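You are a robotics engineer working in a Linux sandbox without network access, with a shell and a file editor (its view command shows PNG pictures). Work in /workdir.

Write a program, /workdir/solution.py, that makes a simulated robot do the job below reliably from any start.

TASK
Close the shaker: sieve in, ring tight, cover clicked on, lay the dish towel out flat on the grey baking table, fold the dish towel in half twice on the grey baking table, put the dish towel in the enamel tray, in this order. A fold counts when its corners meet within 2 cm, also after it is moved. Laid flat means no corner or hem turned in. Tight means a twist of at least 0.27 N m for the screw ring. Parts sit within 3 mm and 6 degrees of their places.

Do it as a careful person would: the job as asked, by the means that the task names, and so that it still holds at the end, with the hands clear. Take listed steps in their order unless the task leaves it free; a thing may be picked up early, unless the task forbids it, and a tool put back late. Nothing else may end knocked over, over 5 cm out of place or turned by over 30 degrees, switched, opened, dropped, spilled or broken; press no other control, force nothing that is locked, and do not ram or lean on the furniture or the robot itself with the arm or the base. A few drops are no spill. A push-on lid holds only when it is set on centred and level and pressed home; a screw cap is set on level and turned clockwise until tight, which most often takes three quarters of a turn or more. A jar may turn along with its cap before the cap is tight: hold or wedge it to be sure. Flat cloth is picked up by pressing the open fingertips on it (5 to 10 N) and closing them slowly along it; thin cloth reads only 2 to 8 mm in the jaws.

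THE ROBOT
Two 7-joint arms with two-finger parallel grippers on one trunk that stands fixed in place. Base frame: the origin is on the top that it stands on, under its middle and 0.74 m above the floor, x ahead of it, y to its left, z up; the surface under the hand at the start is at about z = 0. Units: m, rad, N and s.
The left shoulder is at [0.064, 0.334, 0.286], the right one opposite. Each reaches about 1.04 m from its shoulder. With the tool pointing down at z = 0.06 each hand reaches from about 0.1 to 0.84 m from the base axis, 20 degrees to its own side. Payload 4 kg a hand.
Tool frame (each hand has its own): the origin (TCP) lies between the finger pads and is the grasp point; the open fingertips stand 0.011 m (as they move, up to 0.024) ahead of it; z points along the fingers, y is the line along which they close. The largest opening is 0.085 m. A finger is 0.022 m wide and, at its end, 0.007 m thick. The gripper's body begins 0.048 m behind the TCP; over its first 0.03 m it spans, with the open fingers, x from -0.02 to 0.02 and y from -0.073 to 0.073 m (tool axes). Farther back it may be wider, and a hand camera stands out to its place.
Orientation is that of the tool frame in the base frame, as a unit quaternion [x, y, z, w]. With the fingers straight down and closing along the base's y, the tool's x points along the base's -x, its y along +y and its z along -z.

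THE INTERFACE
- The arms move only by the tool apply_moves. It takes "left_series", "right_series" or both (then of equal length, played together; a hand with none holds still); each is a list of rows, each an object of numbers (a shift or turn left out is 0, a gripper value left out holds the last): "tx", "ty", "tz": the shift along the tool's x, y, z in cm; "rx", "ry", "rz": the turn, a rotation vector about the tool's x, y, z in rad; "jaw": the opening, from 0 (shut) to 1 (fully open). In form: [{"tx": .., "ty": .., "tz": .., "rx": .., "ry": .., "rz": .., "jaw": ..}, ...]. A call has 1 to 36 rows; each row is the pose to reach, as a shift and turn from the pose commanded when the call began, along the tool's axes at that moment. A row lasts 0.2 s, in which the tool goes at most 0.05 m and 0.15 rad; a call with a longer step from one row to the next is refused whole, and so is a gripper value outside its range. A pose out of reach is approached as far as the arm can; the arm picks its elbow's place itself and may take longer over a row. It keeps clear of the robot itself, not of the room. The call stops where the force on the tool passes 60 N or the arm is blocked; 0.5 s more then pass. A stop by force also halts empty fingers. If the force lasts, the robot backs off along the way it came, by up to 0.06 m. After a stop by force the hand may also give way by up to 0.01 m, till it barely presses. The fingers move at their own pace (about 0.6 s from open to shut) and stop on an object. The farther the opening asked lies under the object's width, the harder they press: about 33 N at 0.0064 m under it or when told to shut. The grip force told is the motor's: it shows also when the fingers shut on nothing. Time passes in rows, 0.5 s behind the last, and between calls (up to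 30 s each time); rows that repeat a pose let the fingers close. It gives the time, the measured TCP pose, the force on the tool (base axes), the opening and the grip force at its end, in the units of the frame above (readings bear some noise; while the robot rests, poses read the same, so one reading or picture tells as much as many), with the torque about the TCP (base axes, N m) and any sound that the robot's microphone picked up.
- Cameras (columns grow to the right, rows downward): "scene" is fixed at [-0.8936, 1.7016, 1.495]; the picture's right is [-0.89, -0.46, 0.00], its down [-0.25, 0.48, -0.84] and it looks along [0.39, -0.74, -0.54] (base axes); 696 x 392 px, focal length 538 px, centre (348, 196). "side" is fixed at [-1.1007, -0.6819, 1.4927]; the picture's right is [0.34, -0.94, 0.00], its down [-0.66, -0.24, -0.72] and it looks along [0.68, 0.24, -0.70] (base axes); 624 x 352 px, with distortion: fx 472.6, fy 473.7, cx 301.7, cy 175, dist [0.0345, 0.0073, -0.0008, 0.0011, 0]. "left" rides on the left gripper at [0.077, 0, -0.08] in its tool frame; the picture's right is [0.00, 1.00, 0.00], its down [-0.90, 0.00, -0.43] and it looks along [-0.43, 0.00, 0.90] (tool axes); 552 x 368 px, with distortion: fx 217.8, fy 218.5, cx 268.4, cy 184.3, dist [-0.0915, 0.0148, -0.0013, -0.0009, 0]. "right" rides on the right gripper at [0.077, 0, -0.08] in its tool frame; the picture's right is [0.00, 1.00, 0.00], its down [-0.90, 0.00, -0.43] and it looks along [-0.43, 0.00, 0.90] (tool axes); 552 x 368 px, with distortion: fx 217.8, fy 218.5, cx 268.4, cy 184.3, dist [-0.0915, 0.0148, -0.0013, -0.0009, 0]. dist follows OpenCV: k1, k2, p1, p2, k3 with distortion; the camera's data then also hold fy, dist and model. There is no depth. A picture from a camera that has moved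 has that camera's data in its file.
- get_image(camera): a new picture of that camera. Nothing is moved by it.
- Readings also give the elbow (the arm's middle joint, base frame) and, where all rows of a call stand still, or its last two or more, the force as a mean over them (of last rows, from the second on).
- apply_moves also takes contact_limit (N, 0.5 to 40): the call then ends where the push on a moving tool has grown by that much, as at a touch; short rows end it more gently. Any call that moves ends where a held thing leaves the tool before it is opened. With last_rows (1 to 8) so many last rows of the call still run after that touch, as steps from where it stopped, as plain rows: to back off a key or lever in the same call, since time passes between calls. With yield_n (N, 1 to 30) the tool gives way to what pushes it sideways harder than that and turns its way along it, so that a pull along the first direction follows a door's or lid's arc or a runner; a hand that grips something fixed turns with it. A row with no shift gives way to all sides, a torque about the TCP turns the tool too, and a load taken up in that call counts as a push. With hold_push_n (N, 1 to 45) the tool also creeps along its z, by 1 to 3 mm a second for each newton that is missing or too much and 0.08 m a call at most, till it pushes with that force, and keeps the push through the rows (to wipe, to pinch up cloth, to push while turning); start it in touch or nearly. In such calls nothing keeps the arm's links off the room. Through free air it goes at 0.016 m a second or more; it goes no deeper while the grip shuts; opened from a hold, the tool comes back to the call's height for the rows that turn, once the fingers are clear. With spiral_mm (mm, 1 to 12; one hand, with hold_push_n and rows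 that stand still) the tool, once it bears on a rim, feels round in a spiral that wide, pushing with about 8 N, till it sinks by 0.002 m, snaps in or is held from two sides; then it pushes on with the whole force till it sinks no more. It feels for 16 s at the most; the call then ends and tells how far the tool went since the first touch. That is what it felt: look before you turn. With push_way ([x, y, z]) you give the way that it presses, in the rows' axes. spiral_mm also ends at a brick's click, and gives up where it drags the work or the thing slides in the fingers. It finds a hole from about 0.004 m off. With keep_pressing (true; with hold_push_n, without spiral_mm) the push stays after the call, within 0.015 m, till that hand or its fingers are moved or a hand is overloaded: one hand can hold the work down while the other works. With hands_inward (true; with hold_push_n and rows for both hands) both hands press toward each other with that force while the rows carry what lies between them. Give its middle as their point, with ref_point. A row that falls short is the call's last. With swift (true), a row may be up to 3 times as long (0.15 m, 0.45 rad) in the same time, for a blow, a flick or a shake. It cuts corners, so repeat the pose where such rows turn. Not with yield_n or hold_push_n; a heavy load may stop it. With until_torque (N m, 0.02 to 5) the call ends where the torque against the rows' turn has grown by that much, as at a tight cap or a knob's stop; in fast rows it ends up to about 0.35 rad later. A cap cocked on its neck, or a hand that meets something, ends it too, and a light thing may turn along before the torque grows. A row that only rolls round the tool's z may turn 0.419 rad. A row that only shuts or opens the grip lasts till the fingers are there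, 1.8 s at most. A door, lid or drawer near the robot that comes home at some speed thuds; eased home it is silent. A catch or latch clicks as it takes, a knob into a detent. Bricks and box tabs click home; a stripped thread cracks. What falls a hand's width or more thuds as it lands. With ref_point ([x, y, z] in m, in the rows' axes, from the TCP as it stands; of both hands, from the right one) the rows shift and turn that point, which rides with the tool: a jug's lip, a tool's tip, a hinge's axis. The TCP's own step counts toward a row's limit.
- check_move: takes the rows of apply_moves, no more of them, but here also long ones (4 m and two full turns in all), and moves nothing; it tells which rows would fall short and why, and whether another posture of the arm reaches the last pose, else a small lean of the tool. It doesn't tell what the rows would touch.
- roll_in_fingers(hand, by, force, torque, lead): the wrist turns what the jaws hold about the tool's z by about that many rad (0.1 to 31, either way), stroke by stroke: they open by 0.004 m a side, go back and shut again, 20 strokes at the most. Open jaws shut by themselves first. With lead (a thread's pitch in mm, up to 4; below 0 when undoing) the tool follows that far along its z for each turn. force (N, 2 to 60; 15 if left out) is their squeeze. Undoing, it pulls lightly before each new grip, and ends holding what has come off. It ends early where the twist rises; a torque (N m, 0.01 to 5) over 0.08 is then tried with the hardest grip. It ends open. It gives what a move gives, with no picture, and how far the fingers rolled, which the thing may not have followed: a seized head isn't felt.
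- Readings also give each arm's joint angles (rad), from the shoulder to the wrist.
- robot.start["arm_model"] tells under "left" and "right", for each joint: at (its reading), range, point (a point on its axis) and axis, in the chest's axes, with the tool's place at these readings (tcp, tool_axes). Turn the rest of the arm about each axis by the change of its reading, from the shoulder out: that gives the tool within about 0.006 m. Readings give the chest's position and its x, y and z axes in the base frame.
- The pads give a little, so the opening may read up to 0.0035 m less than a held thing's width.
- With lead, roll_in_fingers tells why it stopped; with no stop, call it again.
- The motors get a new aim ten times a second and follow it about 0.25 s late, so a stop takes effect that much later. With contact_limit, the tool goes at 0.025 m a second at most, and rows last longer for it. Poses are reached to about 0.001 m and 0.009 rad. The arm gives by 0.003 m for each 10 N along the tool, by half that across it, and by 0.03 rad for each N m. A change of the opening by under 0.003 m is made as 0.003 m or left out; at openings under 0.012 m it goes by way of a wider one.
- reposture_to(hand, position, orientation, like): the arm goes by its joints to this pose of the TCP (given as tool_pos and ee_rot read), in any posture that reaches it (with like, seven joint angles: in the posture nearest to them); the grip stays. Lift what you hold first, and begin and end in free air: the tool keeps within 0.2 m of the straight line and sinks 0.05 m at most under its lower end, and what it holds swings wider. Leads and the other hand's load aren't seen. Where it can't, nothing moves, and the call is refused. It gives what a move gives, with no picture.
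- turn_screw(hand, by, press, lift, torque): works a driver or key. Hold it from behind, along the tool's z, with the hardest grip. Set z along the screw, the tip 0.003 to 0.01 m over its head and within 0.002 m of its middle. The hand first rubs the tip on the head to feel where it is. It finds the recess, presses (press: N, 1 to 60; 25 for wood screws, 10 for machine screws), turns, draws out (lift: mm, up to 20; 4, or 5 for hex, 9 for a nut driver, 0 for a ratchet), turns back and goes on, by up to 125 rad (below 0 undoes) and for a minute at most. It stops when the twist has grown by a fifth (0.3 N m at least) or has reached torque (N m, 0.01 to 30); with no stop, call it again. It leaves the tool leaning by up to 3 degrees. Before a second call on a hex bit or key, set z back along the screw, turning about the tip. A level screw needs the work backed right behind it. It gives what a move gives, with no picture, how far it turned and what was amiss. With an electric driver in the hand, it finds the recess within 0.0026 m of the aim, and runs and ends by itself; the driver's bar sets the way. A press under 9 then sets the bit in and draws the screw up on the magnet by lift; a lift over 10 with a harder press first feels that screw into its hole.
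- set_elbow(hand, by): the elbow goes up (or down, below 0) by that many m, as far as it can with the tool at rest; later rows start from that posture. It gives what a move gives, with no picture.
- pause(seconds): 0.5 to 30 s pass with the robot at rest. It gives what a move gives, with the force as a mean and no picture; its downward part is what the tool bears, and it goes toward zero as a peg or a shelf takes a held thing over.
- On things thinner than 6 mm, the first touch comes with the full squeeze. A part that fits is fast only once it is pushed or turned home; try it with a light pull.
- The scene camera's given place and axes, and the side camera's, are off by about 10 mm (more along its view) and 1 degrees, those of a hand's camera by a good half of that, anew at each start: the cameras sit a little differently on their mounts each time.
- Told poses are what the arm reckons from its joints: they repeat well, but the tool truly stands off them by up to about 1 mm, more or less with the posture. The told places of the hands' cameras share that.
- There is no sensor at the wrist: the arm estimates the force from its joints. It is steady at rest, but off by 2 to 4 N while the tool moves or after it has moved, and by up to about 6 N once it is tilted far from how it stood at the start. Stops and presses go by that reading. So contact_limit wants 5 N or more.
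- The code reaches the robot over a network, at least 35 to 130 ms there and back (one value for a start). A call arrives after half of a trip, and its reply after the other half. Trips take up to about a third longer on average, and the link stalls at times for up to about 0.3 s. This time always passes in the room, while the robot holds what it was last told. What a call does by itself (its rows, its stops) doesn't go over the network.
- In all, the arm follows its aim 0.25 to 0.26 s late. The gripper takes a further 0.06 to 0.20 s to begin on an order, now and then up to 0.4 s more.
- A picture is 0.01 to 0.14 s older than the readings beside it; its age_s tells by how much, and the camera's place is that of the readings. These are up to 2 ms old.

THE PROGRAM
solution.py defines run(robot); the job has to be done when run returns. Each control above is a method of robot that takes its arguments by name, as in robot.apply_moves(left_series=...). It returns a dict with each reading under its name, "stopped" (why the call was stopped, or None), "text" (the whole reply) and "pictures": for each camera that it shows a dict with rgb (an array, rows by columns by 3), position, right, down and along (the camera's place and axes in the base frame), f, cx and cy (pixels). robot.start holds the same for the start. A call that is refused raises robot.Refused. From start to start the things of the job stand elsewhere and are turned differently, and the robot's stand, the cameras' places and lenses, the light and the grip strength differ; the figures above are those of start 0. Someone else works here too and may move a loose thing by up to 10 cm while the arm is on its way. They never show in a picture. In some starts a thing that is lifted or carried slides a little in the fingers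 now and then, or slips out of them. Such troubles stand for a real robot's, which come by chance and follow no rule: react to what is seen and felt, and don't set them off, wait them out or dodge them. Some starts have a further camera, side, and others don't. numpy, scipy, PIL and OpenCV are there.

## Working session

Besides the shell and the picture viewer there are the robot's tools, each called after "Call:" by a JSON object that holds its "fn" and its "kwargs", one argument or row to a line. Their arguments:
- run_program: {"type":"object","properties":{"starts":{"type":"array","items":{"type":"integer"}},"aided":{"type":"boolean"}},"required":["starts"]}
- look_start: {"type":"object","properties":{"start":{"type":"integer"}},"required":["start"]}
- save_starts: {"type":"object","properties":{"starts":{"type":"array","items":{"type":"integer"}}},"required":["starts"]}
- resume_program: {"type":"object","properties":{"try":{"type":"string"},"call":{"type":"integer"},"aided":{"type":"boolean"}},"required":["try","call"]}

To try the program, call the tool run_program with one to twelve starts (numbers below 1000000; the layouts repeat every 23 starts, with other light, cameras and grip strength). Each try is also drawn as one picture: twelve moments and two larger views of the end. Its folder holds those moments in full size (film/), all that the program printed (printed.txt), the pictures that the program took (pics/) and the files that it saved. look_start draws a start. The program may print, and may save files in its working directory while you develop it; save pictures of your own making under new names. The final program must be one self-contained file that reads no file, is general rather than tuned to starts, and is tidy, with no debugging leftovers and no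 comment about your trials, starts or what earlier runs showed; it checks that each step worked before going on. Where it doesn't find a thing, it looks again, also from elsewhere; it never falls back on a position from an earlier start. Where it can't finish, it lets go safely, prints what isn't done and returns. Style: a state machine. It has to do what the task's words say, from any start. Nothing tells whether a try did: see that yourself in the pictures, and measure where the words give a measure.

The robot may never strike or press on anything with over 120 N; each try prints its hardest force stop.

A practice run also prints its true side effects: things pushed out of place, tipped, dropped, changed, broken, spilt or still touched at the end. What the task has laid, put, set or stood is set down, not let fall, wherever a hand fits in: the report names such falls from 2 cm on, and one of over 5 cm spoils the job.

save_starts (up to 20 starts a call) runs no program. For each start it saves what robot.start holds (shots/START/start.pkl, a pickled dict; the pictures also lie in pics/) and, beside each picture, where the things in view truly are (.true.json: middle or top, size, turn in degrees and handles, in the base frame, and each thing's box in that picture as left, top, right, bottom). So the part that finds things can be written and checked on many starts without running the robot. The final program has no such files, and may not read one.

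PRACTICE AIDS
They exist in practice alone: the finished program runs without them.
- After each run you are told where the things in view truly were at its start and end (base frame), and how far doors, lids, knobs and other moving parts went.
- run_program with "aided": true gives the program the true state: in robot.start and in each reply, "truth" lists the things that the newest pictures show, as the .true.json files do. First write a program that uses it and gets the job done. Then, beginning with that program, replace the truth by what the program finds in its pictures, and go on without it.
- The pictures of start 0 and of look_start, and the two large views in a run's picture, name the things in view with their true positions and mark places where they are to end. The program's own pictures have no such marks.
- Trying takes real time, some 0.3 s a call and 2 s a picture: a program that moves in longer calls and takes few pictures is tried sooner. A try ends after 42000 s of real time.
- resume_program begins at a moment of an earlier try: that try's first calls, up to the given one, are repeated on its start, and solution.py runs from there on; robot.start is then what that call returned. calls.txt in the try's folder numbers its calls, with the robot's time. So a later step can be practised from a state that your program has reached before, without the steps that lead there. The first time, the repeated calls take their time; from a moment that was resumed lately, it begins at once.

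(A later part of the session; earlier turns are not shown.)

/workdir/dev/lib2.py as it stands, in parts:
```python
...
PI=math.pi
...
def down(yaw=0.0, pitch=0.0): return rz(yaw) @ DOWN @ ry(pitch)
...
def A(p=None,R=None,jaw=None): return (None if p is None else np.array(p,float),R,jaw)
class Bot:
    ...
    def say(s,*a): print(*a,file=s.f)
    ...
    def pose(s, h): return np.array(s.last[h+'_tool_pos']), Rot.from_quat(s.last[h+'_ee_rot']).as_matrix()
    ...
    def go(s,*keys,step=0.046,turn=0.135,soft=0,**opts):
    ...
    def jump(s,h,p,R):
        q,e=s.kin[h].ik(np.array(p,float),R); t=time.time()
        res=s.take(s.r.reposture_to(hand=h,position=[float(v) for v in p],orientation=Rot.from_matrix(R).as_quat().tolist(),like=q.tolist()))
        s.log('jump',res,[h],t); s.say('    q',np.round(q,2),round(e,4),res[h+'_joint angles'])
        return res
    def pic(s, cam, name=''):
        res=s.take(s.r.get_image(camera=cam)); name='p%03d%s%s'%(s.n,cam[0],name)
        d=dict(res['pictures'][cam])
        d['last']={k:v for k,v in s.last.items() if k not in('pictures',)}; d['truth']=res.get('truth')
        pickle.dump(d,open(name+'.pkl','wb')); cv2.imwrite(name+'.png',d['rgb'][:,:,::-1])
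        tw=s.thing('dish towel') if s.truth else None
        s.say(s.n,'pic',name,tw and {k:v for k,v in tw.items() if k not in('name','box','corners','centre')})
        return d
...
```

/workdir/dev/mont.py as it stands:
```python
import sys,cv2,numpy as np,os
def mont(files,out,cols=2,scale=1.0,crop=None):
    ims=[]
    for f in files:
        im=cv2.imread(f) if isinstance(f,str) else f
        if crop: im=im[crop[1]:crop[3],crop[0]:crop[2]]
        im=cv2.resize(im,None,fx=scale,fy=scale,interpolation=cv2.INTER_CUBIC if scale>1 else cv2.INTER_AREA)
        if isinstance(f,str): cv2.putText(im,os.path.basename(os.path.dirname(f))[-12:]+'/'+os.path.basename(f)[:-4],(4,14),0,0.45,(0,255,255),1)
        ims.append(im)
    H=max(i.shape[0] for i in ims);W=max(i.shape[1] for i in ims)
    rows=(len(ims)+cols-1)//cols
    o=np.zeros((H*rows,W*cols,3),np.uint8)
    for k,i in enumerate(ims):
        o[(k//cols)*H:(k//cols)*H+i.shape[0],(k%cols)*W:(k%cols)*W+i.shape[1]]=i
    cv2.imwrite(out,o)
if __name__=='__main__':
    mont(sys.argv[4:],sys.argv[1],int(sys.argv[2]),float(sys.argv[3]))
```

```bash
cd /workdir; python3 - <<'E'
import json,glob,pickle,numpy as np
for s in range(23):
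    T={}
    for f in glob.glob(f'shots/{s}/pics/*.true.json'):
        for t in json.load(open(f))['things']: T[t['name']]=t
    print(s,end=' ')
    for n,t in sorted(T.items()):
        if 'towel' in n or 'tray' in n or 'table' in n: continue
        print(n[:6],t.get('centre'),t.get('tilt'),t.get('size')[0],t.get('size')[2],end=' | ')
    st=pickle.load(open(f'shots/{s}/start.pkl','rb'))
    print(np.round(st['chest position'],3).tolist())
E
python3 - <<'E'
import pickle
for n in ('a3','a6'):
    p=pickle.load(open(f'/workdir/runs/003_start0/{n}.pkl','rb'))
    print(p.keys())
    for t in p.get('truth') or []: print(t)
E
```

```text
0 dust c [0.08, 0.115, 0.019] 0 0.049 0.013 | screw  [0.04, 0.197, 0.02] 0 0.061 0.015 | sieve  [0.218, 0.227, 0.022] 0 0.052 0.019 | [0.0, -0.0, 0.286]
1 dust c [0.105, 0.069, 0.019] 0 0.049 0.013 | screw  [0.042, 0.196, 0.02] 0 0.061 0.015 | sieve  [0.254, 0.226, 0.022] 0 0.052 0.019 | [-0.0, 0.0, 0.286]
2 dust c [0.033, 0.177, 0.019] 0 0.049 0.013 | screw  [0.239, 0.202, 0.02] 0 0.061 0.015 | shaker [0.195, 0.125, 0.055] 0 0.056 0.085 | sieve  [0.165, 0.235, 0.022] 0 0.052 0.019 | [-0.0, 0.0, 0.286]
3 dust c [0.112, 0.088, 0.019] 0 0.049 0.013 | screw  [0.041, 0.22, 0.02] 0 0.061 0.015 | sieve  [0.226, 0.212, 0.022] 0 0.052 0.019 | [0.0, 0.0, 0.286]
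4 dust c [0.08, 0.115, 0.019] 0 0.049 0.013 | screw  [0.047, 0.229, 0.02] 0 0.061 0.015 | sieve  [0.263, 0.23, 0.018] 29 0.052 0.019 | [-0.0, 0.0, 0.286]
5 dust c [0.061, 0.131, 0.019] 0 0.049 0.013 | screw  [0.08, 0.208, 0.02] 0 0.061 0.015 | sieve  [0.208, 0.229, 0.022] 0 0.052 0.019 | [0.0, -0.0, 0.286]
6 dust c [0.107, 0.112, 0.019] 0 0.049 0.013 | screw  [0.049, 0.214, 0.02] 0 0.061 0.015 | shaker [0.195, 0.125, 0.055] 0 0.056 0.085 | sieve  [0.216, 0.207, 0.022] 0 0.052 0.019 | [-0.0, 0.0, 0.286]
7 dust c [0.08, 0.115, 0.019] 0 0.049 0.013 | screw  [0.101, 0.219, 0.02] 0 0.061 0.015 | sieve  [0.193, 0.221, 0.022] 0 0.052 0.019 | [-0.0, -0.0, 0.286]
8 dust c [0.118, 0.056, 0.017] 28 0.049 0.013 | screw  [0.096, 0.196, 0.02] 0 0.061 0.015 | sieve  [0.006, 0.217, 0.018] 29 0.052 0.019 | [0.0, -0.0, 0.286]
9 dust c [0.08, 0.115, 0.019] 0 0.049 0.013 | screw  [0.009, 0.194, 0.018] 21 0.061 0.015 | shaker [0.195, 0.125, 0.055] 0 0.056 0.085 | sieve  [0.241, 0.228, 0.022] 0 0.052 0.019 | [0.0, -0.0, 0.286]
10 dust c [0.111, 0.092, 0.019] 0 0.049 0.013 | screw  [0.019, 0.167, 0.02] 0 0.061 0.015 | shaker [0.195, 0.125, 0.055] 0 0.056 0.085 | sieve  [0.222, 0.224, 0.022] 0 0.052 0.019 | [0.0, -0.0, 0.286]
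11 dust c [0.103, 0.096, 0.019] 0 0.049 0.013 | screw  [0.005, 0.157, 0.017] 18 0.061 0.015 | shaker [0.195, 0.125, 0.055] 0 0.056 0.085 | sieve  [0.218, 0.235, 0.022] 0 0.052 0.019 | [0.0, 0.0, 0.286]
12 dust c [0.105, 0.076, 0.019] 0 0.049 0.013 | screw  [0.1, 0.175, 0.02] 0 0.061 0.015 | sieve  [0.224, 0.229, 0.022] 0 0.052 0.019 | [-0.0, 0.0, 0.286]
13 dust c [0.114, 0.098, 0.019] 0 0.049 0.013 | screw  [0.011, 0.184, 0.019] 22 0.061 0.015 | sieve  [0.141, 0.271, 0.017] 25 0.052 0.019 | [-0.0, -0.0, 0.286]
14 dust c [0.109, 0.119, 0.019] 0 0.049 0.013 | screw  [0.004, 0.161, 0.016] 18 0.061 0.015 | shaker [0.195, 0.125, 0.055] 0 0.056 0.085 | sieve  [0.19, 0.212, 0.022] 0 0.052 0.019 | [-0.0, 0.0, 0.286]
15 dust c [0.122, 0.12, 0.019] 0 0.049 0.013 | screw  [0.033, 0.193, 0.02] 0 0.061 0.015 | shaker [0.195, 0.125, 0.055] 0 0.056 0.085 | sieve  [0.228, 0.206, 0.022] 0 0.052 0.019 | [0.0, -0.0, 0.286]
16 dust c [0.262, 0.214, 0.016] 24 0.049 0.013 | screw  [0.012, 0.205, 0.019] 23 0.061 0.015 | shaker [0.195, 0.125, 0.055] 0 0.056 0.085 | sieve  [0.13, 0.218, 0.022] 0 0.052 0.019 | [0.0, 0.0, 0.286]
17 dust c [0.096, 0.129, 0.019] 0 0.049 0.013 | screw  [0.113, 0.213, 0.02] 0 0.061 0.015 | sieve  [0.241, 0.22, 0.022] 0 0.052 0.019 | [0.0, 0.0, 0.286]
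18 dust c [0.1, 0.191, 0.019] 0 0.049 0.013 | screw  [0.008, 0.197, 0.018] 20 0.061 0.015 | sieve  [0.242, 0.208, 0.022] 0 0.052 0.019 | [0.0, 0.0, 0.286]
19 dust c [0.122, 0.115, 0.019] 0 0.049 0.013 | screw  [0.032, 0.219, 0.02] 0 0.061 0.015 | sieve  [0.217, 0.224, 0.022] 0 0.052 0.019 | [-0.0, 0.0, 0.286]
20 dust c [0.263, 0.199, 0.016] 24 0.049 0.013 | screw  [0.034, 0.197, 0.02] 0 0.061 0.015 | shaker [0.195, 0.125, 0.055] 0 0.056 0.085 | sieve  [0.19, 0.212, 0.022] 0 0.052 0.019 | [0.0, -0.0, 0.286]
21 screw  [0.094, 0.227, 0.02] 0 0.061 0.015 | shaker [0.195, 0.125, 0.055] 0 0.056 0.085 | sieve  [0.265, 0.21, 0.018] 27 0.052 0.019 | [0.0, -0.0, 0.286]
22 dust c [0.117, 0.101, 0.019] 0 0.049 0.013 | screw  [0.006, 0.206, 0.017] 19 0.061 0.015 | shaker [0.195, 0.125, 0.055] 0 0.056 0.085 | sieve  [0.19, 0.212, 0.022] 0 0.052 0.019 | [0.0, 0.0, 0.286]
dict_keys(['position', 'right', 'down', 'along', 'f', 'cx', 'cy', 'fy', 'dist', 'model', 'age_s', 'rgb', 'last', 'truth'])
{'name': 'sieve top', 'centre': [0.218, 0.227, 0.022], 'size': [0.052, 0.052, 0.019], 'yaw': -108.0, 'tilt': 0, 'foot_top_z': [0.012, 0.031]}
{'name': 'screw ring', 'centre': [0.04, 0.197, 0.02], 'size': [0.061, 0.061, 0.015], 'yaw': 28.0, 'tilt': 0, 'foot_top_z': [0.012, 0.027]}
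{'name': 'dust cover', 'centre': [0.08, 0.115, 0.019], 'size': [0.049, 0.049, 0.013], 'yaw': -90.0, 'tilt': 0, 'foot_top_z': [0.012, 0.025]}
{'name': 'dish towel', 'centre': [0.241, -0.214, 0.027], 'corners': [[0.115, -0.237, 0.003], [0.339, -0.291, 0.001], [0.323, -0.165, 0.029], [0.103, -0.17, 0.003]], 'top_z': 0.088, 'own_corners': [[0.339, -0.291, 0.001], [0.203, -0.223, 0.001], [0.115, -0.237, 0.003], [0.339, -0.244, 0.043]], 'lies_open': 0.16}
{'name': 'grey baking table', 'top': [0.33, -0.23, 0.0], 'size': [1.39, 0.8], 'yaw': 90.0}
{'name': 'towel tray', 'top': [0.156, -0.574, 0.004], 'size': [0.244, 0.304], 'yaw': -103.0}
{'name': 'shaker can', 'centre': [0.195, 0.125, 0.055], 'size': [0.056, 0.056, 0.085], 'yaw': -90.0, 'tilt': 0, 'foot_top_z': [0.012, 0.097]}
{'name': 'small drying board', 'centre': [0.135, 0.16, 0.006], 'size': [0.2, 0.24, 0.012], 'yaw': -90.0, 'tilt': 0, 'foot_top_z': [0.0, 0.012]}
dict_keys(['position', 'right', 'down', 'along', 'f', 'cx', 'cy', 'fy', 'dist', 'model', 'age_s', 'rgb', 'last', 'truth'])
{'name': 'sieve top', 'centre': [0.218, 0.227, 0.022], 'size': [0.052, 0.052, 0.019], 'yaw': -108.0, 'tilt': 0, 'foot_top_z': [0.012, 0.031]}
{'name': 'screw ring', 'centre': [0.04, 0.197, 0.02], 'size': [0.061, 0.061, 0.015], 'yaw': 28.0, 'tilt': 0, 'foot_top_z': [0.012, 0.027]}
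{'name': 'dust cover', 'centre': [0.08, 0.115, 0.019], 'size': [0.049, 0.049, 0.013], 'yaw': -90.0, 'tilt': 0, 'foot_top_z': [0.012, 0.025]}
{'name': 'dish towel', 'centre': [0.241, -0.214, 0.027], 'corners': [[0.115, -0.237, 0.003], [0.339, -0.291, 0.001], [0.323, -0.165, 0.029], [0.103, -0.17, 0.003]], 'top_z': 0.088, 'own_corners': [[0.339, -0.291, 0.001], [0.203, -0.223, 0.001], [0.115, -0.237, 0.003], [0.339, -0.244, 0.043]], 'lies_open': 0.16}
{'name': 'grey baking table', 'top': [0.33, -0.23, 0.0], 'size': [1.39, 0.8], 'yaw': 90.0}
{'name': 'towel tray', 'top': [0.156, -0.574, 0.004], 'size': [0.244, 0.304], 'yaw': -103.0}
{'name': 'small drying board', 'centre': [0.135, 0.16, 0.006], 'size': [0.2, 0.24, 0.012], 'yaw': -90.0, 'tilt': 0, 'foot_top_z': [0.0, 0.012]}
{'name': 'shaker can', 'centre': [0.195, 0.125, 0.055], 'size': [0.056, 0.056, 0.085], 'yaw': -90.0, 'tilt': 0, 'foot_top_z': [0.012, 0.097]}
```

```bash
cd /workdir; cat > dev/t.py <<'E'
def run(robot):
    import json
    b=Bot(robot)
    b.jump('left',[0.45,0.42,0.25],down(PI))
    b.jump('right',[0.30,0.05,0.22],down(PI+0.3))
    b.pic('scene'); b.pic('side')
    spots=[(0.047,0.229),(0.006,0.217),(0.004,0.161),(0.101,0.219),(0.141,0.271),(0.118,0.056),(0.08,0.115),(0.265,0.21)]
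    p0,R0=b.pose('right'); y0=PI+0.3
    for sp in spots:
        for yaw in (0.5,0.75,1.0,1.25,1.5,1.75,2.0,2.25):
            rows=[]
            for p in ([*sp,0.17],[*sp,0.033]):
                rows.append(dict(zip(('tx','ty','tz','rx','ry','rz'),map(float,np.r_[R0.T@(np.array(p)-p0)*100,0,0,-(yaw*PI-y0)]))))
            rows[0]['jaw']=0.85
            t=time.time(); res=robot.check_move(right_series=rows)
            b.say(sp,yaw,'%.1fs'%(time.time()-t),res['text'].replace('\n',' | ')[:400])
    b.say(res.keys())
E
cat dev/lib2.py dev/t.py > solution.py
```

```text
(no output)
```

Call:
{"fn": "run_program", "kwargs": {
  "starts": [0],
  "aided": true
}}

```text
start 0: the program ran to its end; ended at 16 s after 68 calls; force stops 0; side effects: none; picture: runs/022_start0/film.png
truly, at the start (base frame, m): sieve top middle [0.218, 0.227, 0.022], turned -108.0 degrees; screw ring middle [0.04, 0.197, 0.02], turned 28.0 degrees; dust cover middle [0.08, 0.115, 0.019], turned -90.0 degrees; dish towel middle [0.241, -0.214, 0.027], its own corners [[0.339, -0.291, 0.001], [0.203, -0.223, 0.001], [0.115, -0.237, 0.003], [0.339, -0.244, 0.043]], 16% lying open; grey baking table top [0.33, -0.23, 0.0], turned 90.0 degrees; towel tray top [0.156, -0.574, 0.004], turned -103.0 degrees; enamel tray middle [0.156, -0.574, 0.014], turned -103.0 degrees
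truly, at the end (base frame, m): sieve top middle [0.218, 0.227, 0.022], turned -108.0 degrees; screw ring middle [0.04, 0.197, 0.02], turned 28.0 degrees; dust cover middle [0.08, 0.115, 0.019], turned -90.0 degrees; dish towel middle [0.241, -0.214, 0.027], its own corners [[0.339, -0.291, 0.001], [0.203, -0.223, 0.001], [0.115, -0.237, 0.003], [0.339, -0.244, 0.043]], 16% lying open; grey baking table top [0.33, -0.23, 0.0], turned 90.0 degrees; towel tray top [0.156, -0.574, 0.004], turned -103.0 degrees; shaker can middle [0.195, 0.125, 0.055], turned -90.0 degrees; small drying board middle [0.135, 0.16, 0.006], turned -90.0 degrees
```

```bash
cd /workdir; cut -c1-330 runs/022_start0/log.txt; python3 dev/mont.py v/m.png 1 2.2 runs/022_start0/p00*.png
```

```text
1 jump t=7.2(18) l [0.45, 0.42, 0.25] F[0.0, -0.6, 1.2] w0.0851 g0
    q [-0.23  0.28 -0.    1.73  0.    1.14  0.23] 0.0 [-0.232, 0.274, 0.002, 1.728, -0.003, 1.138, 0.237]
2 jump t=13.2(15) r [0.3, 0.05, 0.22] F[-1.1, 0.4, 0.7] w0.0851 g0
    q [ 1.01  0.41  0.    1.63 -0.    1.1  -0.7 ] 0.0 [0.979, 0.415, -0.04, 1.621, 0.021, 1.107, -0.721]
3 pic p003s {'top_z': 0.088, 'own_corners': [[0.339, -0.291, 0.001], [0.203, -0.223, 0.001], [0.115, -0.237, 0.003], [0.339, -0.244, 0.043]], 'lies_open': 0.16}
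4 pic p004s {'top_z': 0.088, 'own_corners': [[0.339, -0.291, 0.001], [0.203, -0.223, 0.001], [0.115, -0.237, 0.003], [0.339, -0.244, 0.043]], 'lies_open': 0.16}
(0.047, 0.229) 0.5 0.9s right hand would fall short: row 1, 2 (row 1: the arm would meet the other arm; short by 0.036 m and 0.209 rad; no clear posture reaches the last pose from here; it does with the tool turned by [0.0, -0.262, 0.0] rad about the base axes)
(0.047, 0.229) 0.75 0.9s right hand would fall short: row 1, 2 (row 1: the arm would meet the other arm; short by 0.018 m and 0.07 rad; no clear posture reaches the last pose from here; it does with the tool turned by [0.192, 0.192, 0.0] rad about the base axes)
(0.047, 0.229) 1.0 0.6s right hand would fall short: row 1, 2 (row 1: the arm would meet the other arm; short by 0.053 m and 0.035 rad; no clear posture reaches the last pose from here; it does with the tool turned by [0.524, 0.0, 0.0] rad about the base axes)
(0.047, 0.229) 1.25 0.6s right hand would fall short: row 1, 2 (row 1: the arm would meet the other arm; short by 0.042 m and 0.07 rad; no clear posture reaches the last pose from here; it does with the tool turned by [0.192, 0.192, 0.0] rad about the base axes)
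(0.047, 0.229) 1.5 0.7s right hand would fall short: row 1, 2 (row 1: the arm would meet the other arm; short by 0.065 m and 0.262 rad; no clear posture reaches the last pose from here; it does with the tool turned by [0.524, 0.0, 0.0] rad about the base axes)
(0.047, 0.229) 1.75 0.9s right hand would fall short: row 1, 2 (row 1: the arm would meet the other arm; short by 0.092 m and 0.593 rad; no clear posture reaches the last pose from here; it does with the tool turned by [0.262, 0.0, 0.0] rad about the base axes)
(0.047, 0.229) 2.0 1.3s right hand would fall short: row 1, 2 (row 1: the arm would meet the other arm; short by 0.04 m and 0.367 rad; no clear posture reaches the last pose from here; it does with the tool turned by [0.524, 0.0, 0.0] rad about the base axes)
(0.047, 0.229) 2.25 1.5s right hand would fall short: row 1, 2 (row 1: the arm would meet the other arm; short by 0.051 m and 0.593 rad; another posture of the arm reaches the last pose)
(0.006, 0.217) 0.5 0.5s every row is in reach
(0.006, 0.217) 0.75 1.2s right hand would fall short: row 1 (row 1: the arm would meet the other arm; short by 0.021 m and 0.07 rad; another posture of the arm reaches the last pose)
(0.006, 0.217) 1.0 0.8s right hand would fall short: row 1 (row 1: the arm would meet the other arm; short by 0.037 m and 0.035 rad; another posture of the arm reaches the last pose)
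(0.006, 0.217) 1.25 0.7s right hand would fall short: row 1, 2 (row 1: the arm would meet the other arm; short by 0.053 m and 0.07 rad; no clear posture reaches the last pose from here; it does with the tool turned by [0.192, 0.192, 0.0] rad about the base axes)
(0.006, 0.217) 1.5 0.8s right hand would fall short: row 1, 2 (row 1: the arm would meet the other arm; short by 0.083 m and 0.314 rad; no clear posture reaches the last pose from here; it does with the tool turned by [0.262, 0.0, 0.0] rad about the base axes)
(0.006, 0.217) 1.75 1.2s right hand would fall short: row 1, 2 (row 1: the arm would meet the other arm; short by 0.101 m and 0.611 rad; another posture of the arm reaches the last pose)
(0.006, 0.217) 2.0 1.0s right hand would fall short: row 1, 2 (row 1: the arm would meet the other arm; short by 0.036 m and 0.314 rad; another posture of the arm reaches the last pose)
(0.006, 0.217) 2.25 0.3s every row is in reach
(0.004, 0.161) 0.5 0.4s every row is in reach
(0.004, 0.161) 0.75 0.5s every row is in reach
(0.004, 0.161) 1.0 0.3s every row is in reach
(0.004, 0.161) 1.25 0.3s every row is in reach
(0.004, 0.161) 1.5 0.2s every row is in reach
(0.004, 0.161) 1.75 0.2s every row is in reach
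(0.004, 0.161) 2.0 0.2s every row is in reach
(0.004, 0.161) 2.25 0.3s every row is in reach
(0.101, 0.219) 0.5 0.7s right hand would fall short: row 1 (row 1: the arm would meet the other arm; short by 0.007 m and 0.052 rad; another posture of the arm reaches the last pose)
(0.101, 0.219) 0.75 0.6s right hand would fall short: row 1 (row 1: the arm would meet the other arm; short by 0.006 m and 0.017 rad; another posture of the arm reaches the last pose)
(0.101, 0.219) 1.0 0.7s right hand would fall short: row 1, 2 (row 1: the arm would meet the other arm; short by 0.012 m and 0.017 rad; no clear posture reaches the last pose from here; it does with the tool turned by [0.262, 0.0, 0.0] rad about the base axes)
(0.101, 0.219) 1.25 0.7s right hand would fall short: row 1, 2 (row 1: the arm would meet the other arm; short by 0.015 m and 0.035 rad; no clear posture reaches the last pose from here; it does with the tool turned by [0.192, 0.192, 0.0] rad about the base axes)
(0.101, 0.219) 1.5 0.9s right hand would fall short: row 1, 2 (row 1: the arm would meet the other arm; short by 0.031 m and 0.14 rad; no clear posture reaches the last pose from here; it does with the tool turned by [0.192, 0.192, 0.0] rad about the base axes)
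(0.101, 0.219) 1.75 0.9s right hand would fall short: row 1, 2 (row 1: the arm would meet the other arm; short by 0.052 m and 0.401 rad; no clear posture reaches the last pose from here; it does with the tool turned by [0.192, 0.192, 0.0] rad about the base axes)
(0.101, 0.219) 2.0 1.2s right hand would fall short: row 1, 2 (row 1: the arm would meet the other arm; short by 0.008 m and 0.087 rad; no clear posture reaches the last pose from here; it does with the tool turned by [0.192, 0.192, 0.0] rad about the base axes)
(0.101, 0.219) 2.25 1.4s right hand would fall short: row 1, 2 (row 1: the arm would meet the other arm; short by 0.017 m and 0.227 rad; no clear posture reaches the last pose from here; it does with the tool turned by [0.192, 0.192, 0.0] rad about the base axes)
(0.141, 0.271) 0.5 0.9s right hand would fall short: row 1, 2 (row 1: the arm would meet the other arm; short by 0.016 m and 0.105 rad; no clear posture reaches the last pose from here; it does with the tool turned by [0.192, 0.192, 0.0] rad about the base axes)
(0.141, 0.271) 0.75 0.7s right hand would fall short: row 1, 2 (row 1: the arm would meet the other arm; short by 0.02 m and 0.087 rad; no clear posture reaches the last pose from here; it does with the tool turned by [0.0, 0.262, 0.0] rad about the base axes)
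(0.141, 0.271) 1.0 0.6s right hand would fall short: row 1, 2 (row 1: the arm would meet the other arm; short by 0.017 m and 0.017 rad; no clear posture reaches the last pose from here; it does with the tool turned by [0.262, 0.0, 0.0] rad about the base axes)
(0.141, 0.271) 1.25 0.8s right hand would fall short: row 1, 2 (row 1: the arm would meet the other arm; short by 0.035 m and 0.052 rad; no clear posture reaches the last pose from here)
(0.141, 0.271) 1.5 0.7s right hand would fall short: row 1, 2 (row 1: the arm would meet the other arm; short by 0.023 m and 0.105 rad; no clear posture reaches the last pose from here; it does with the tool turned by [0.192, 0.192, 0.0] rad about the base axes)
(0.141, 0.271) 1.75 0.9s right hand would fall short: row 1, 2 (row 1: the arm would meet the other arm; short by 0.048 m and 0.367 rad; no clear posture reaches the last pose from here; it does with the tool turned by [0.0, 0.524, 0.0] rad about the base axes)
(0.141, 0.271) 2.0 1.2s right hand would fall short: row 1, 2 (row 1: the arm would meet the other arm; short by 0.066 m and 0.663 rad; no clear posture reaches the last pose from here; it does with the tool turned by [0.192, 0.192, 0.0] rad about the base axes)
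(0.141, 0.271) 2.25 1.3s right hand would fall short: row 1, 2 (row 1: the arm would meet the other arm; short by 0.025 m and 0.332 rad; no clear posture reaches the last pose from here)
(0.118, 0.056) 0.5 0.2s every row is in reach
(0.118, 0.056) 0.75 0.2s every row is in reach
(0.118, 0.056) 1.0 0.2s every row is in reach
(0.118, 0.056) 1.25 0.3s every row is in reach
(0.118, 0.056) 1.5 0.3s every row is in reach
(0.118, 0.056) 1.75 0.3s every row is in reach
(0.118, 0.056) 2.0 0.3s every row is in reach
(0.118, 0.056) 2.25 0.3s every row is in reach
(0.08, 0.115) 0.5 0.2s every row is in reach
(0.08, 0.115) 0.75 0.2s every row is in reach
(0.08, 0.115) 1.0 0.2s every row is in reach
(0.08, 0.115) 1.25 0.2s every row is in reach
(0.08, 0.115) 1.5 0.2s every row is in reach
(0.08, 0.115) 1.75 0.2s every row is in reach
(0.08, 0.115) 2.0 0.2s every row is in reach
(0.08, 0.115) 2.25 0.3s every row is in reach
(0.265, 0.21) 0.5 0.2s every row is in reach
(0.265, 0.21) 0.75 0.2s every row is in reach
(0.265, 0.21) 1.0 0.3s every row is in reach
(0.265, 0.21) 1.25 0.3s every row is in reach
(0.265, 0.21) 1.5 0.3s every row is in reach
(0.265, 0.21) 1.75 0.2s every row is in reach
(0.265, 0.21) 2.0 0.3s every row is in reach
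(0.265, 0.21) 2.25 0.4s every row is in reach
dict_keys(['stopped', 'text', 'every row is in reach', 'truth', 'pictures'])
```

View /workdir/v/m.png

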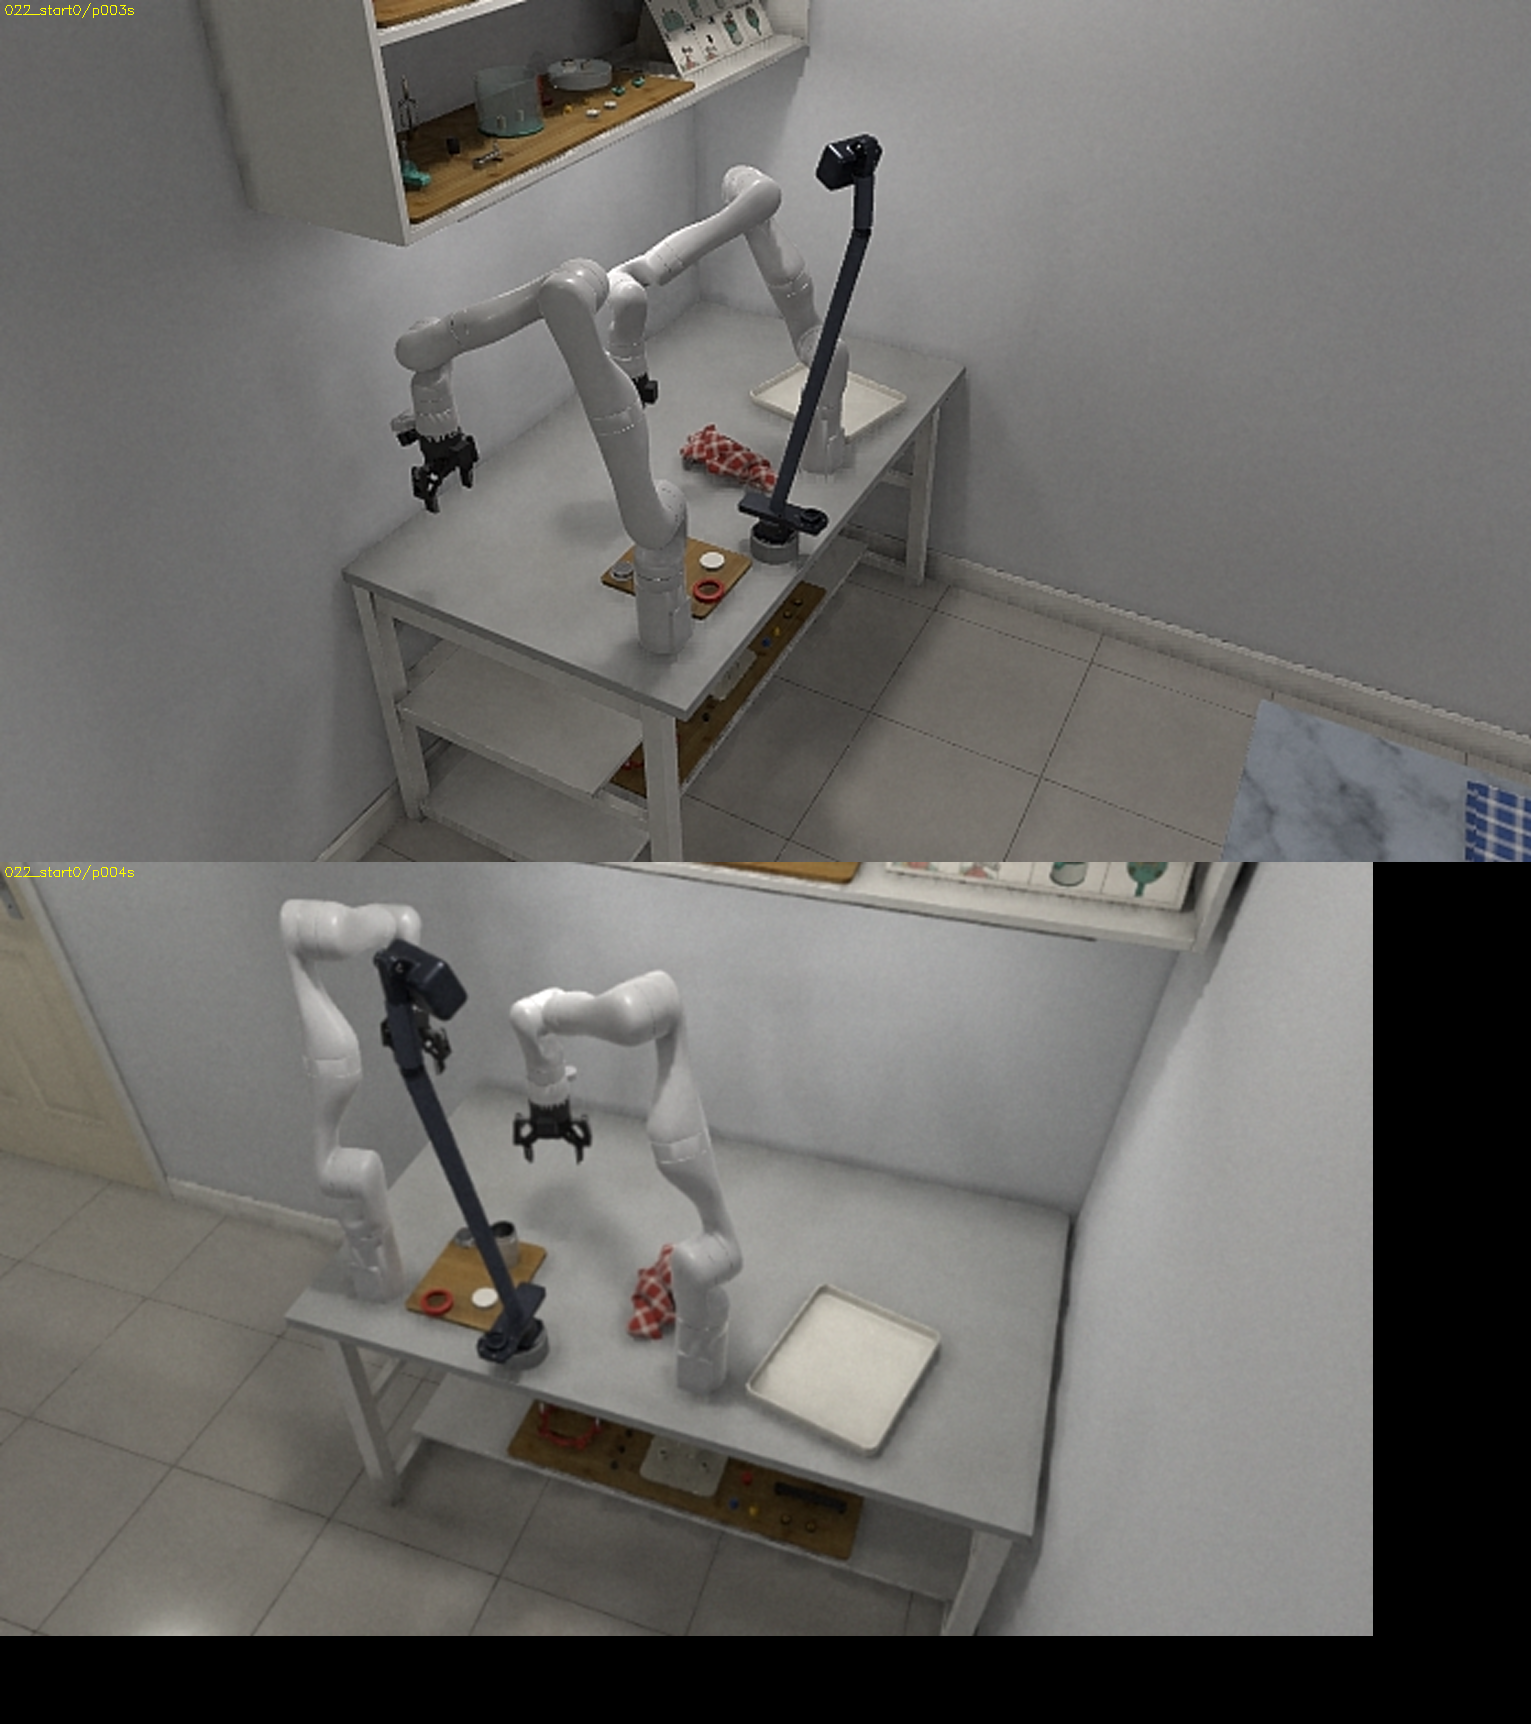

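```bash
cd /workdir; cat > dev/t.py <<'E'
def run(robot):
    b=Bot(robot)
    b.jump('right',[0.35,-0.2,0.25],down(PI+0.3))
    b.jump('left',[0.36,0.20,0.12],down(0,1.3))
    b.pic('left'); b.pic('side')
    b.go({'left':A([0.30,0.227,0.05],down(0,1.4))}); b.pic('left')
    b.go({'left':A([0.25,0.227,0.06],down(0,1.2))}); b.pic('left')
    b.go({'left':A([0.30,0.2,0.06],down(0,1.4))},{'left':A([0.30,0.125,0.05])}); b.pic('left')
    b.go({'left':A([0.24,0.125,0.045])}); b.pic('left')
    b.go({'left':A([0.199,0.125,0.045])}); b.pic('left'); b.pic('side')
    b.go({'right':A([0.28,-0.08,0.13],down(1.5*PI,1.0))}); b.pic('right')
    b.go({'right':A([0.28,0.0,0.08],down(1.5*PI,1.3))}); b.pic('right')
    b.go({'left':A(jaw=0.6),'rows':3}); b.pic('left')
E
cat dev/lib2.py dev/t.py > solution.py
```

```text
(no output)
```

Call:
{"fn": "run_program", "kwargs": {
  "starts": [0],
  "aided": true
}}

```text
start 0: the program crashed; ended at 20 s after 17 calls; force stops 0; side effects: none; picture: runs/023_start0/film.png
truly, at the start (base frame, m): sieve top middle [0.218, 0.227, 0.022], turned -108.0 degrees; screw ring middle [0.04, 0.197, 0.02], turned 28.0 degrees; dust cover middle [0.08, 0.115, 0.019], turned -90.0 degrees; dish towel middle [0.241, -0.214, 0.027], its own corners [[0.339, -0.291, 0.001], [0.203, -0.223, 0.001], [0.115, -0.237, 0.003], [0.339, -0.244, 0.043]], 16% lying open; grey baking table top [0.33, -0.23, 0.0], turned 90.0 degrees; towel tray top [0.156, -0.574, 0.004], turned -103.0 degrees; enamel tray middle [0.156, -0.574, 0.014], turned -103.0 degrees
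truly, at the end (base frame, m): sieve top middle [0.218, 0.227, 0.022], turned -108.0 degrees; screw ring middle [0.04, 0.197, 0.02], turned 28.0 degrees; dust cover middle [0.08, 0.115, 0.019], turned -90.0 degrees; dish towel middle [0.241, -0.214, 0.027], its own corners [[0.339, -0.291, 0.001], [0.203, -0.223, 0.001], [0.115, -0.237, 0.003], [0.339, -0.244, 0.043]], 16% lying open; grey baking table top [0.33, -0.23, 0.0], turned 90.0 degrees; towel tray top [0.156, -0.574, 0.004], turned -103.0 degrees; shaker can middle [0.195, 0.125, 0.055], turned -90.0 degrees; small drying board middle [0.135, 0.16, 0.006], turned -90.0 degrees
Traceback (most recent call last):
  File "solution.py", line 167, in run
    b.go({'right':A([0.28,-0.08,0.13],down(1.5*PI,1.0))}); b.pic('right')
    ~~~~^^^^^^^^^^^^^^^^^^^^^^^^^^^^^^^^^^^^^^^^^^^^^^^^^
  File "solution.py", line 107, in go
    s.say(res['left_joint angles'],res['right_joint angles']); s.pic('scene','err'); raise RuntimeError('stopped')
                                                                                     ^^^^^^^^^^^^^^^^^^^^^^^^^^^^^
RuntimeError: stopped
```

```bash
cd /workdir; cut -c1-200 runs/023_start0/log.txt | grep -v pic; tail -5 runs/023_start0/printed.txt; python3 dev/mont.py v/m.png 3 1.2 runs/023_start0/p0*.png
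```

```text
1 jump t=7.6(18) r [0.351, -0.2, 0.25] F[-0.9, -0.4, 0.4] w0.0851 g0
    q [ 0.42  0.09  0.    1.96 -0.    1.09 -0.12] 0.0 [0.482, 0.089, 0.07, 1.962, -0.005, 1.089, -0.108]
2 jump t=10.4(9) l [0.36, 0.2, 0.12] F[1.9, -0.8, 0.1] w0.0851 g0
    q [-0.01  1.28 -0.5   1.16  0.    1.99  2.65] 0.0035 [-0.024, 1.299, -0.529, 1.147, 0.021, 2.011, 2.625]
5 go t=12.2(4) l [0.3, 0.227, 0.05] F[1.3, 0.0, -0.3] w0.0851 g0
7 go t=13.2(2) l [0.25, 0.226, 0.06] F[1.3, 0.3, 0.0] w0.0851 g0
9 go t=14.6(5) l [0.3, 0.125, 0.05] F[0.0, -0.1, -0.7] w0.0851 g0
11 go t=15.6(2) l [0.24, 0.125, 0.046] F[1.2, -0.1, -1.2] w0.0851 g0
13 go t=16.4(2) l [0.199, 0.125, 0.045] F[1.1, 0.3, -1.5] w0.0851 g0
16 go t=20.1(11) r [0.306, -0.124, 0.174] F[-1.2, 0.9, 0.5] w0.0851 g0
    | right hand out of reach, approached as far as the arm can: row 9 (row 9: joint 4 at its end (1 is at the shoulder); short by 0.006 m and 0.052 rad)
[0.079, 1.414, -0.571, 1.562, -0.058, 1.524, 2.562] [-0.421, 0.197, -0.606, 2.527, -1.269, 0.504, 2.056]
    ~~~~^^^^^^^^^^^^^^^^^^^^^^^^^^^^^^^^^^^^^^^^^^^^^^^^^
  File "solution.py", line 107, in go
    s.say(res['left_joint angles'],res['right_joint angles']); s.pic('scene','err'); raise RuntimeError('stopped')
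                                                                                     ^^^^^^^^^^^^^^^^^^^^^^^^^^^^^
RuntimeError: stopped
```

View /workdir/v/m.png

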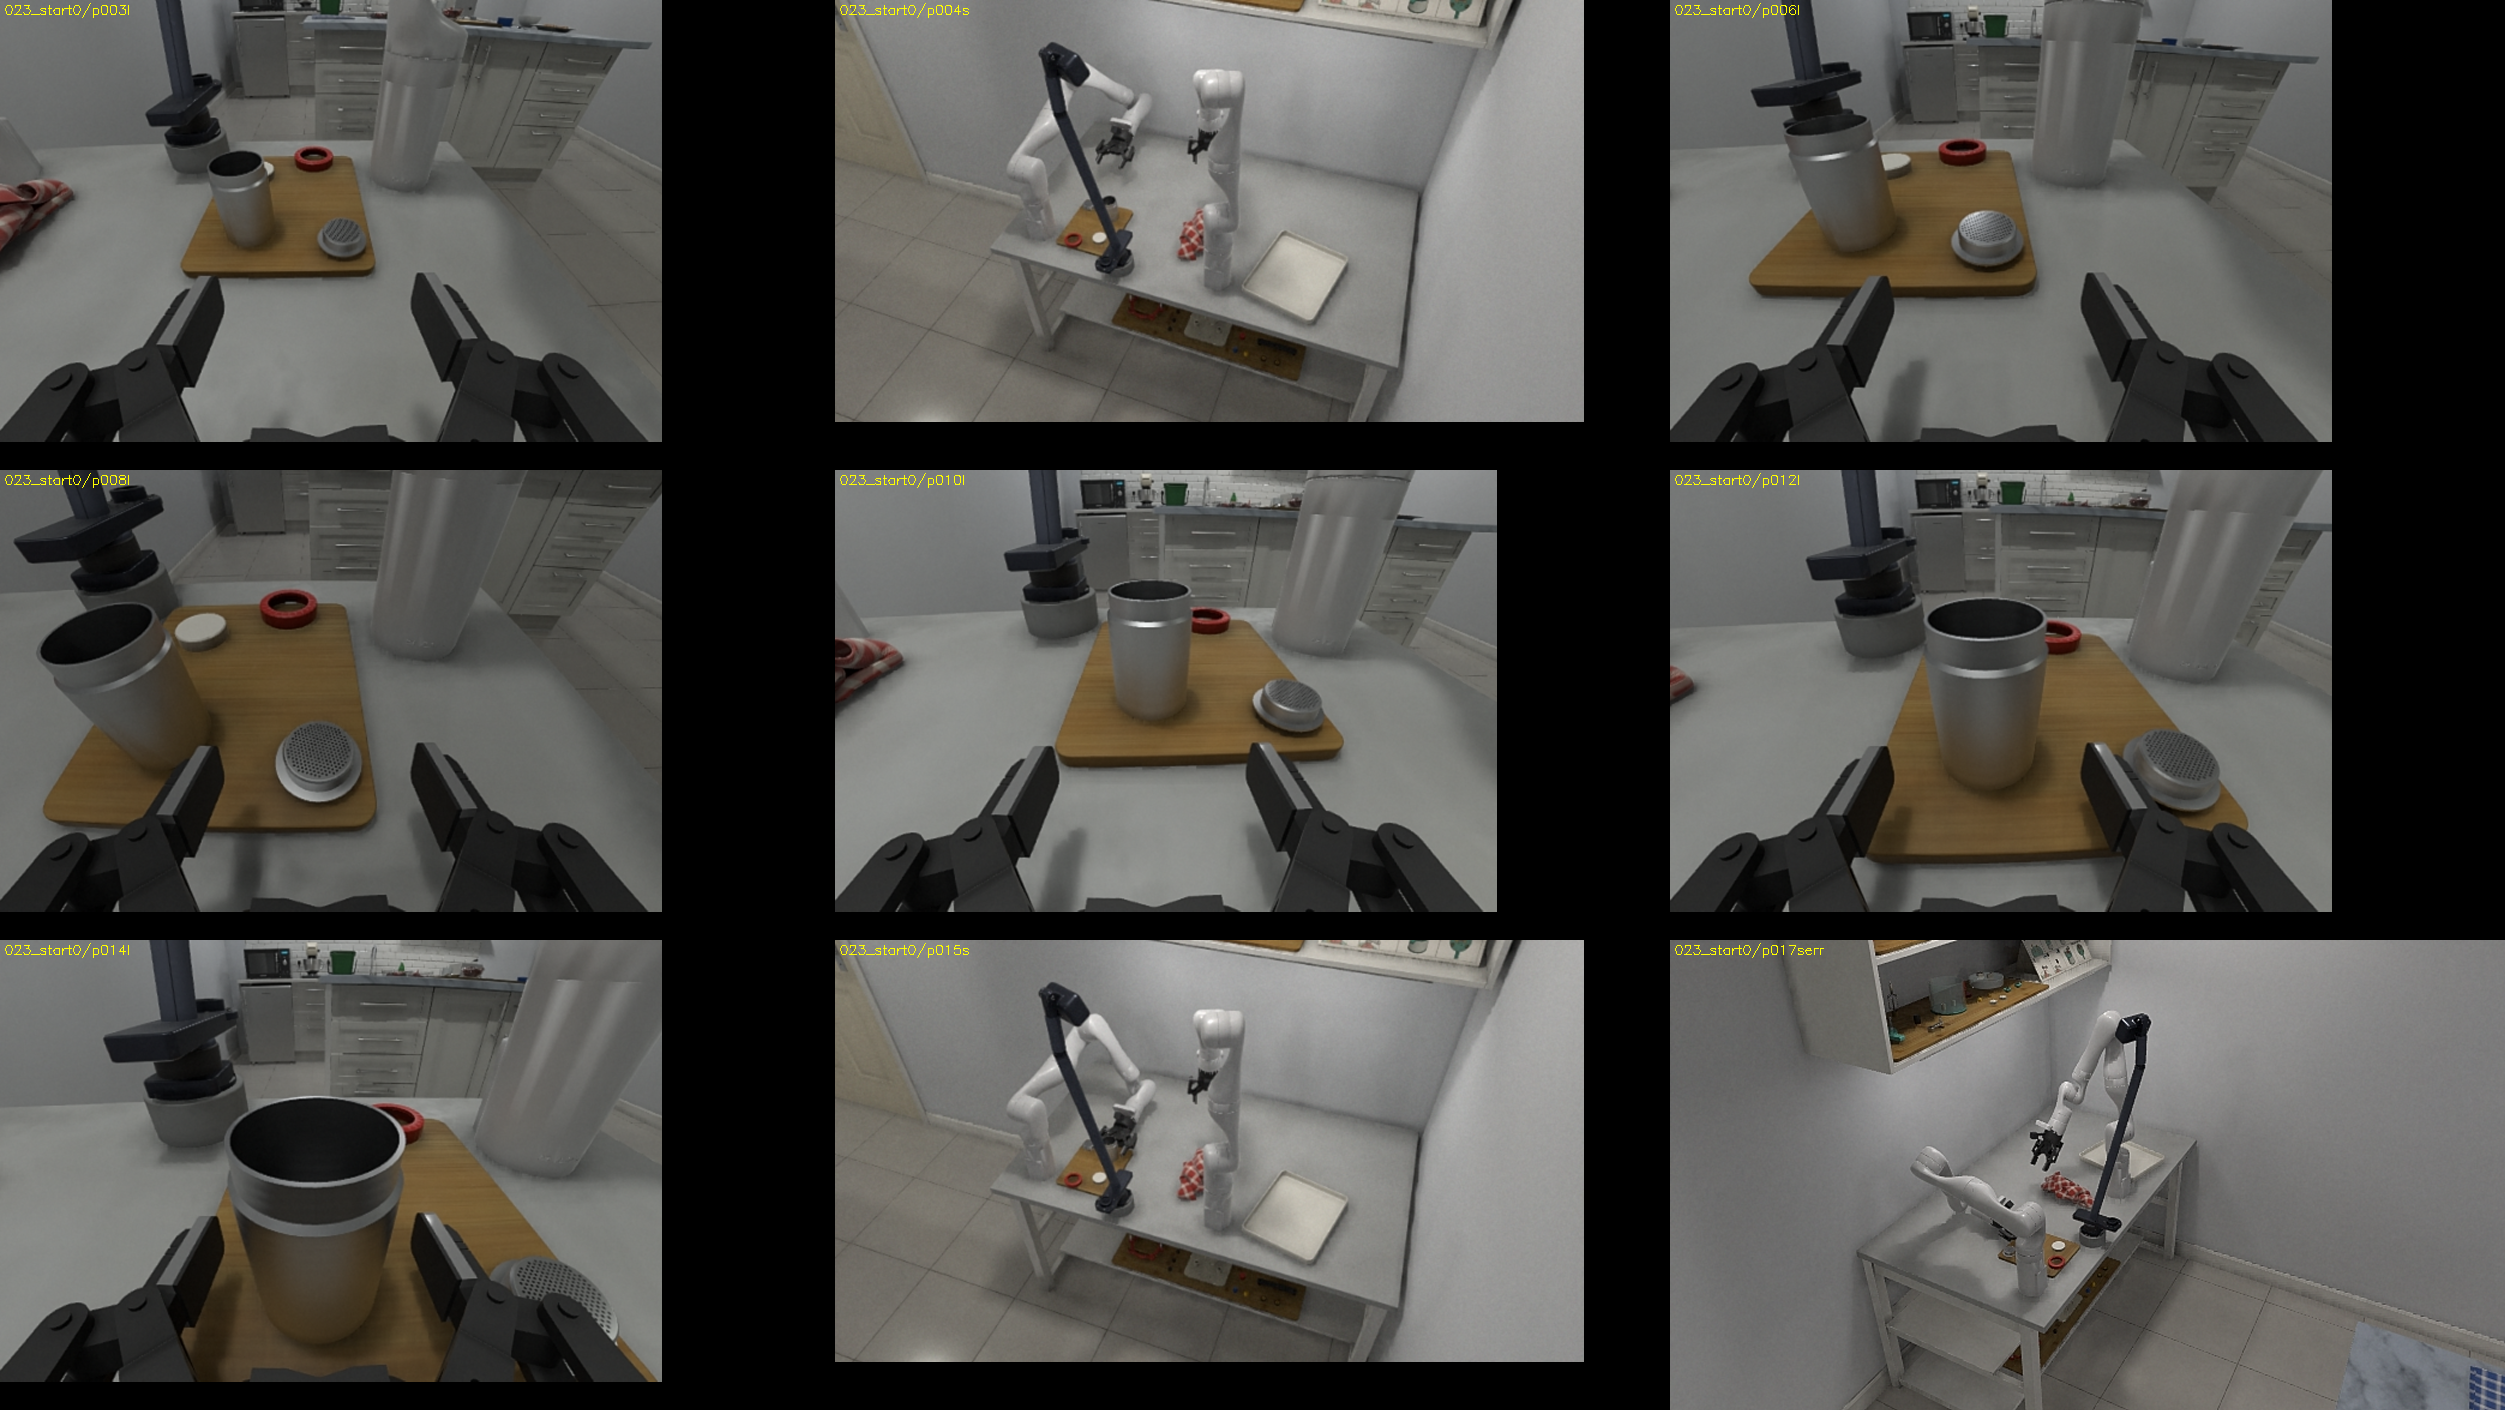

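```bash
cd /workdir; python3 - <<'E'
import cv2,numpy as np
R='runs/023_start0/'
def c(f,x,y,w=110,h=90): return cv2.resize(cv2.imread(f)[y-h//2:y+h//2,x-w//2:x+w//2],None,fx=6,fy=6,interpolation=cv2.INTER_CUBIC)
a=np.hstack([c(R+'p006l.png',265,198),c(R+'p008l.png',265,243),c(R+'p010l.png',377,196)])
b=np.hstack([c(R+'p008l.png',240,118),c(R+'p008l.png',168,135),c(R+'p012l.png',264,145)])
cv2.imwrite('v/m.png',np.clip(np.vstack([a,b])*1.4,0,255).astype(np.uint8))
E
```

```text
(no output)
```

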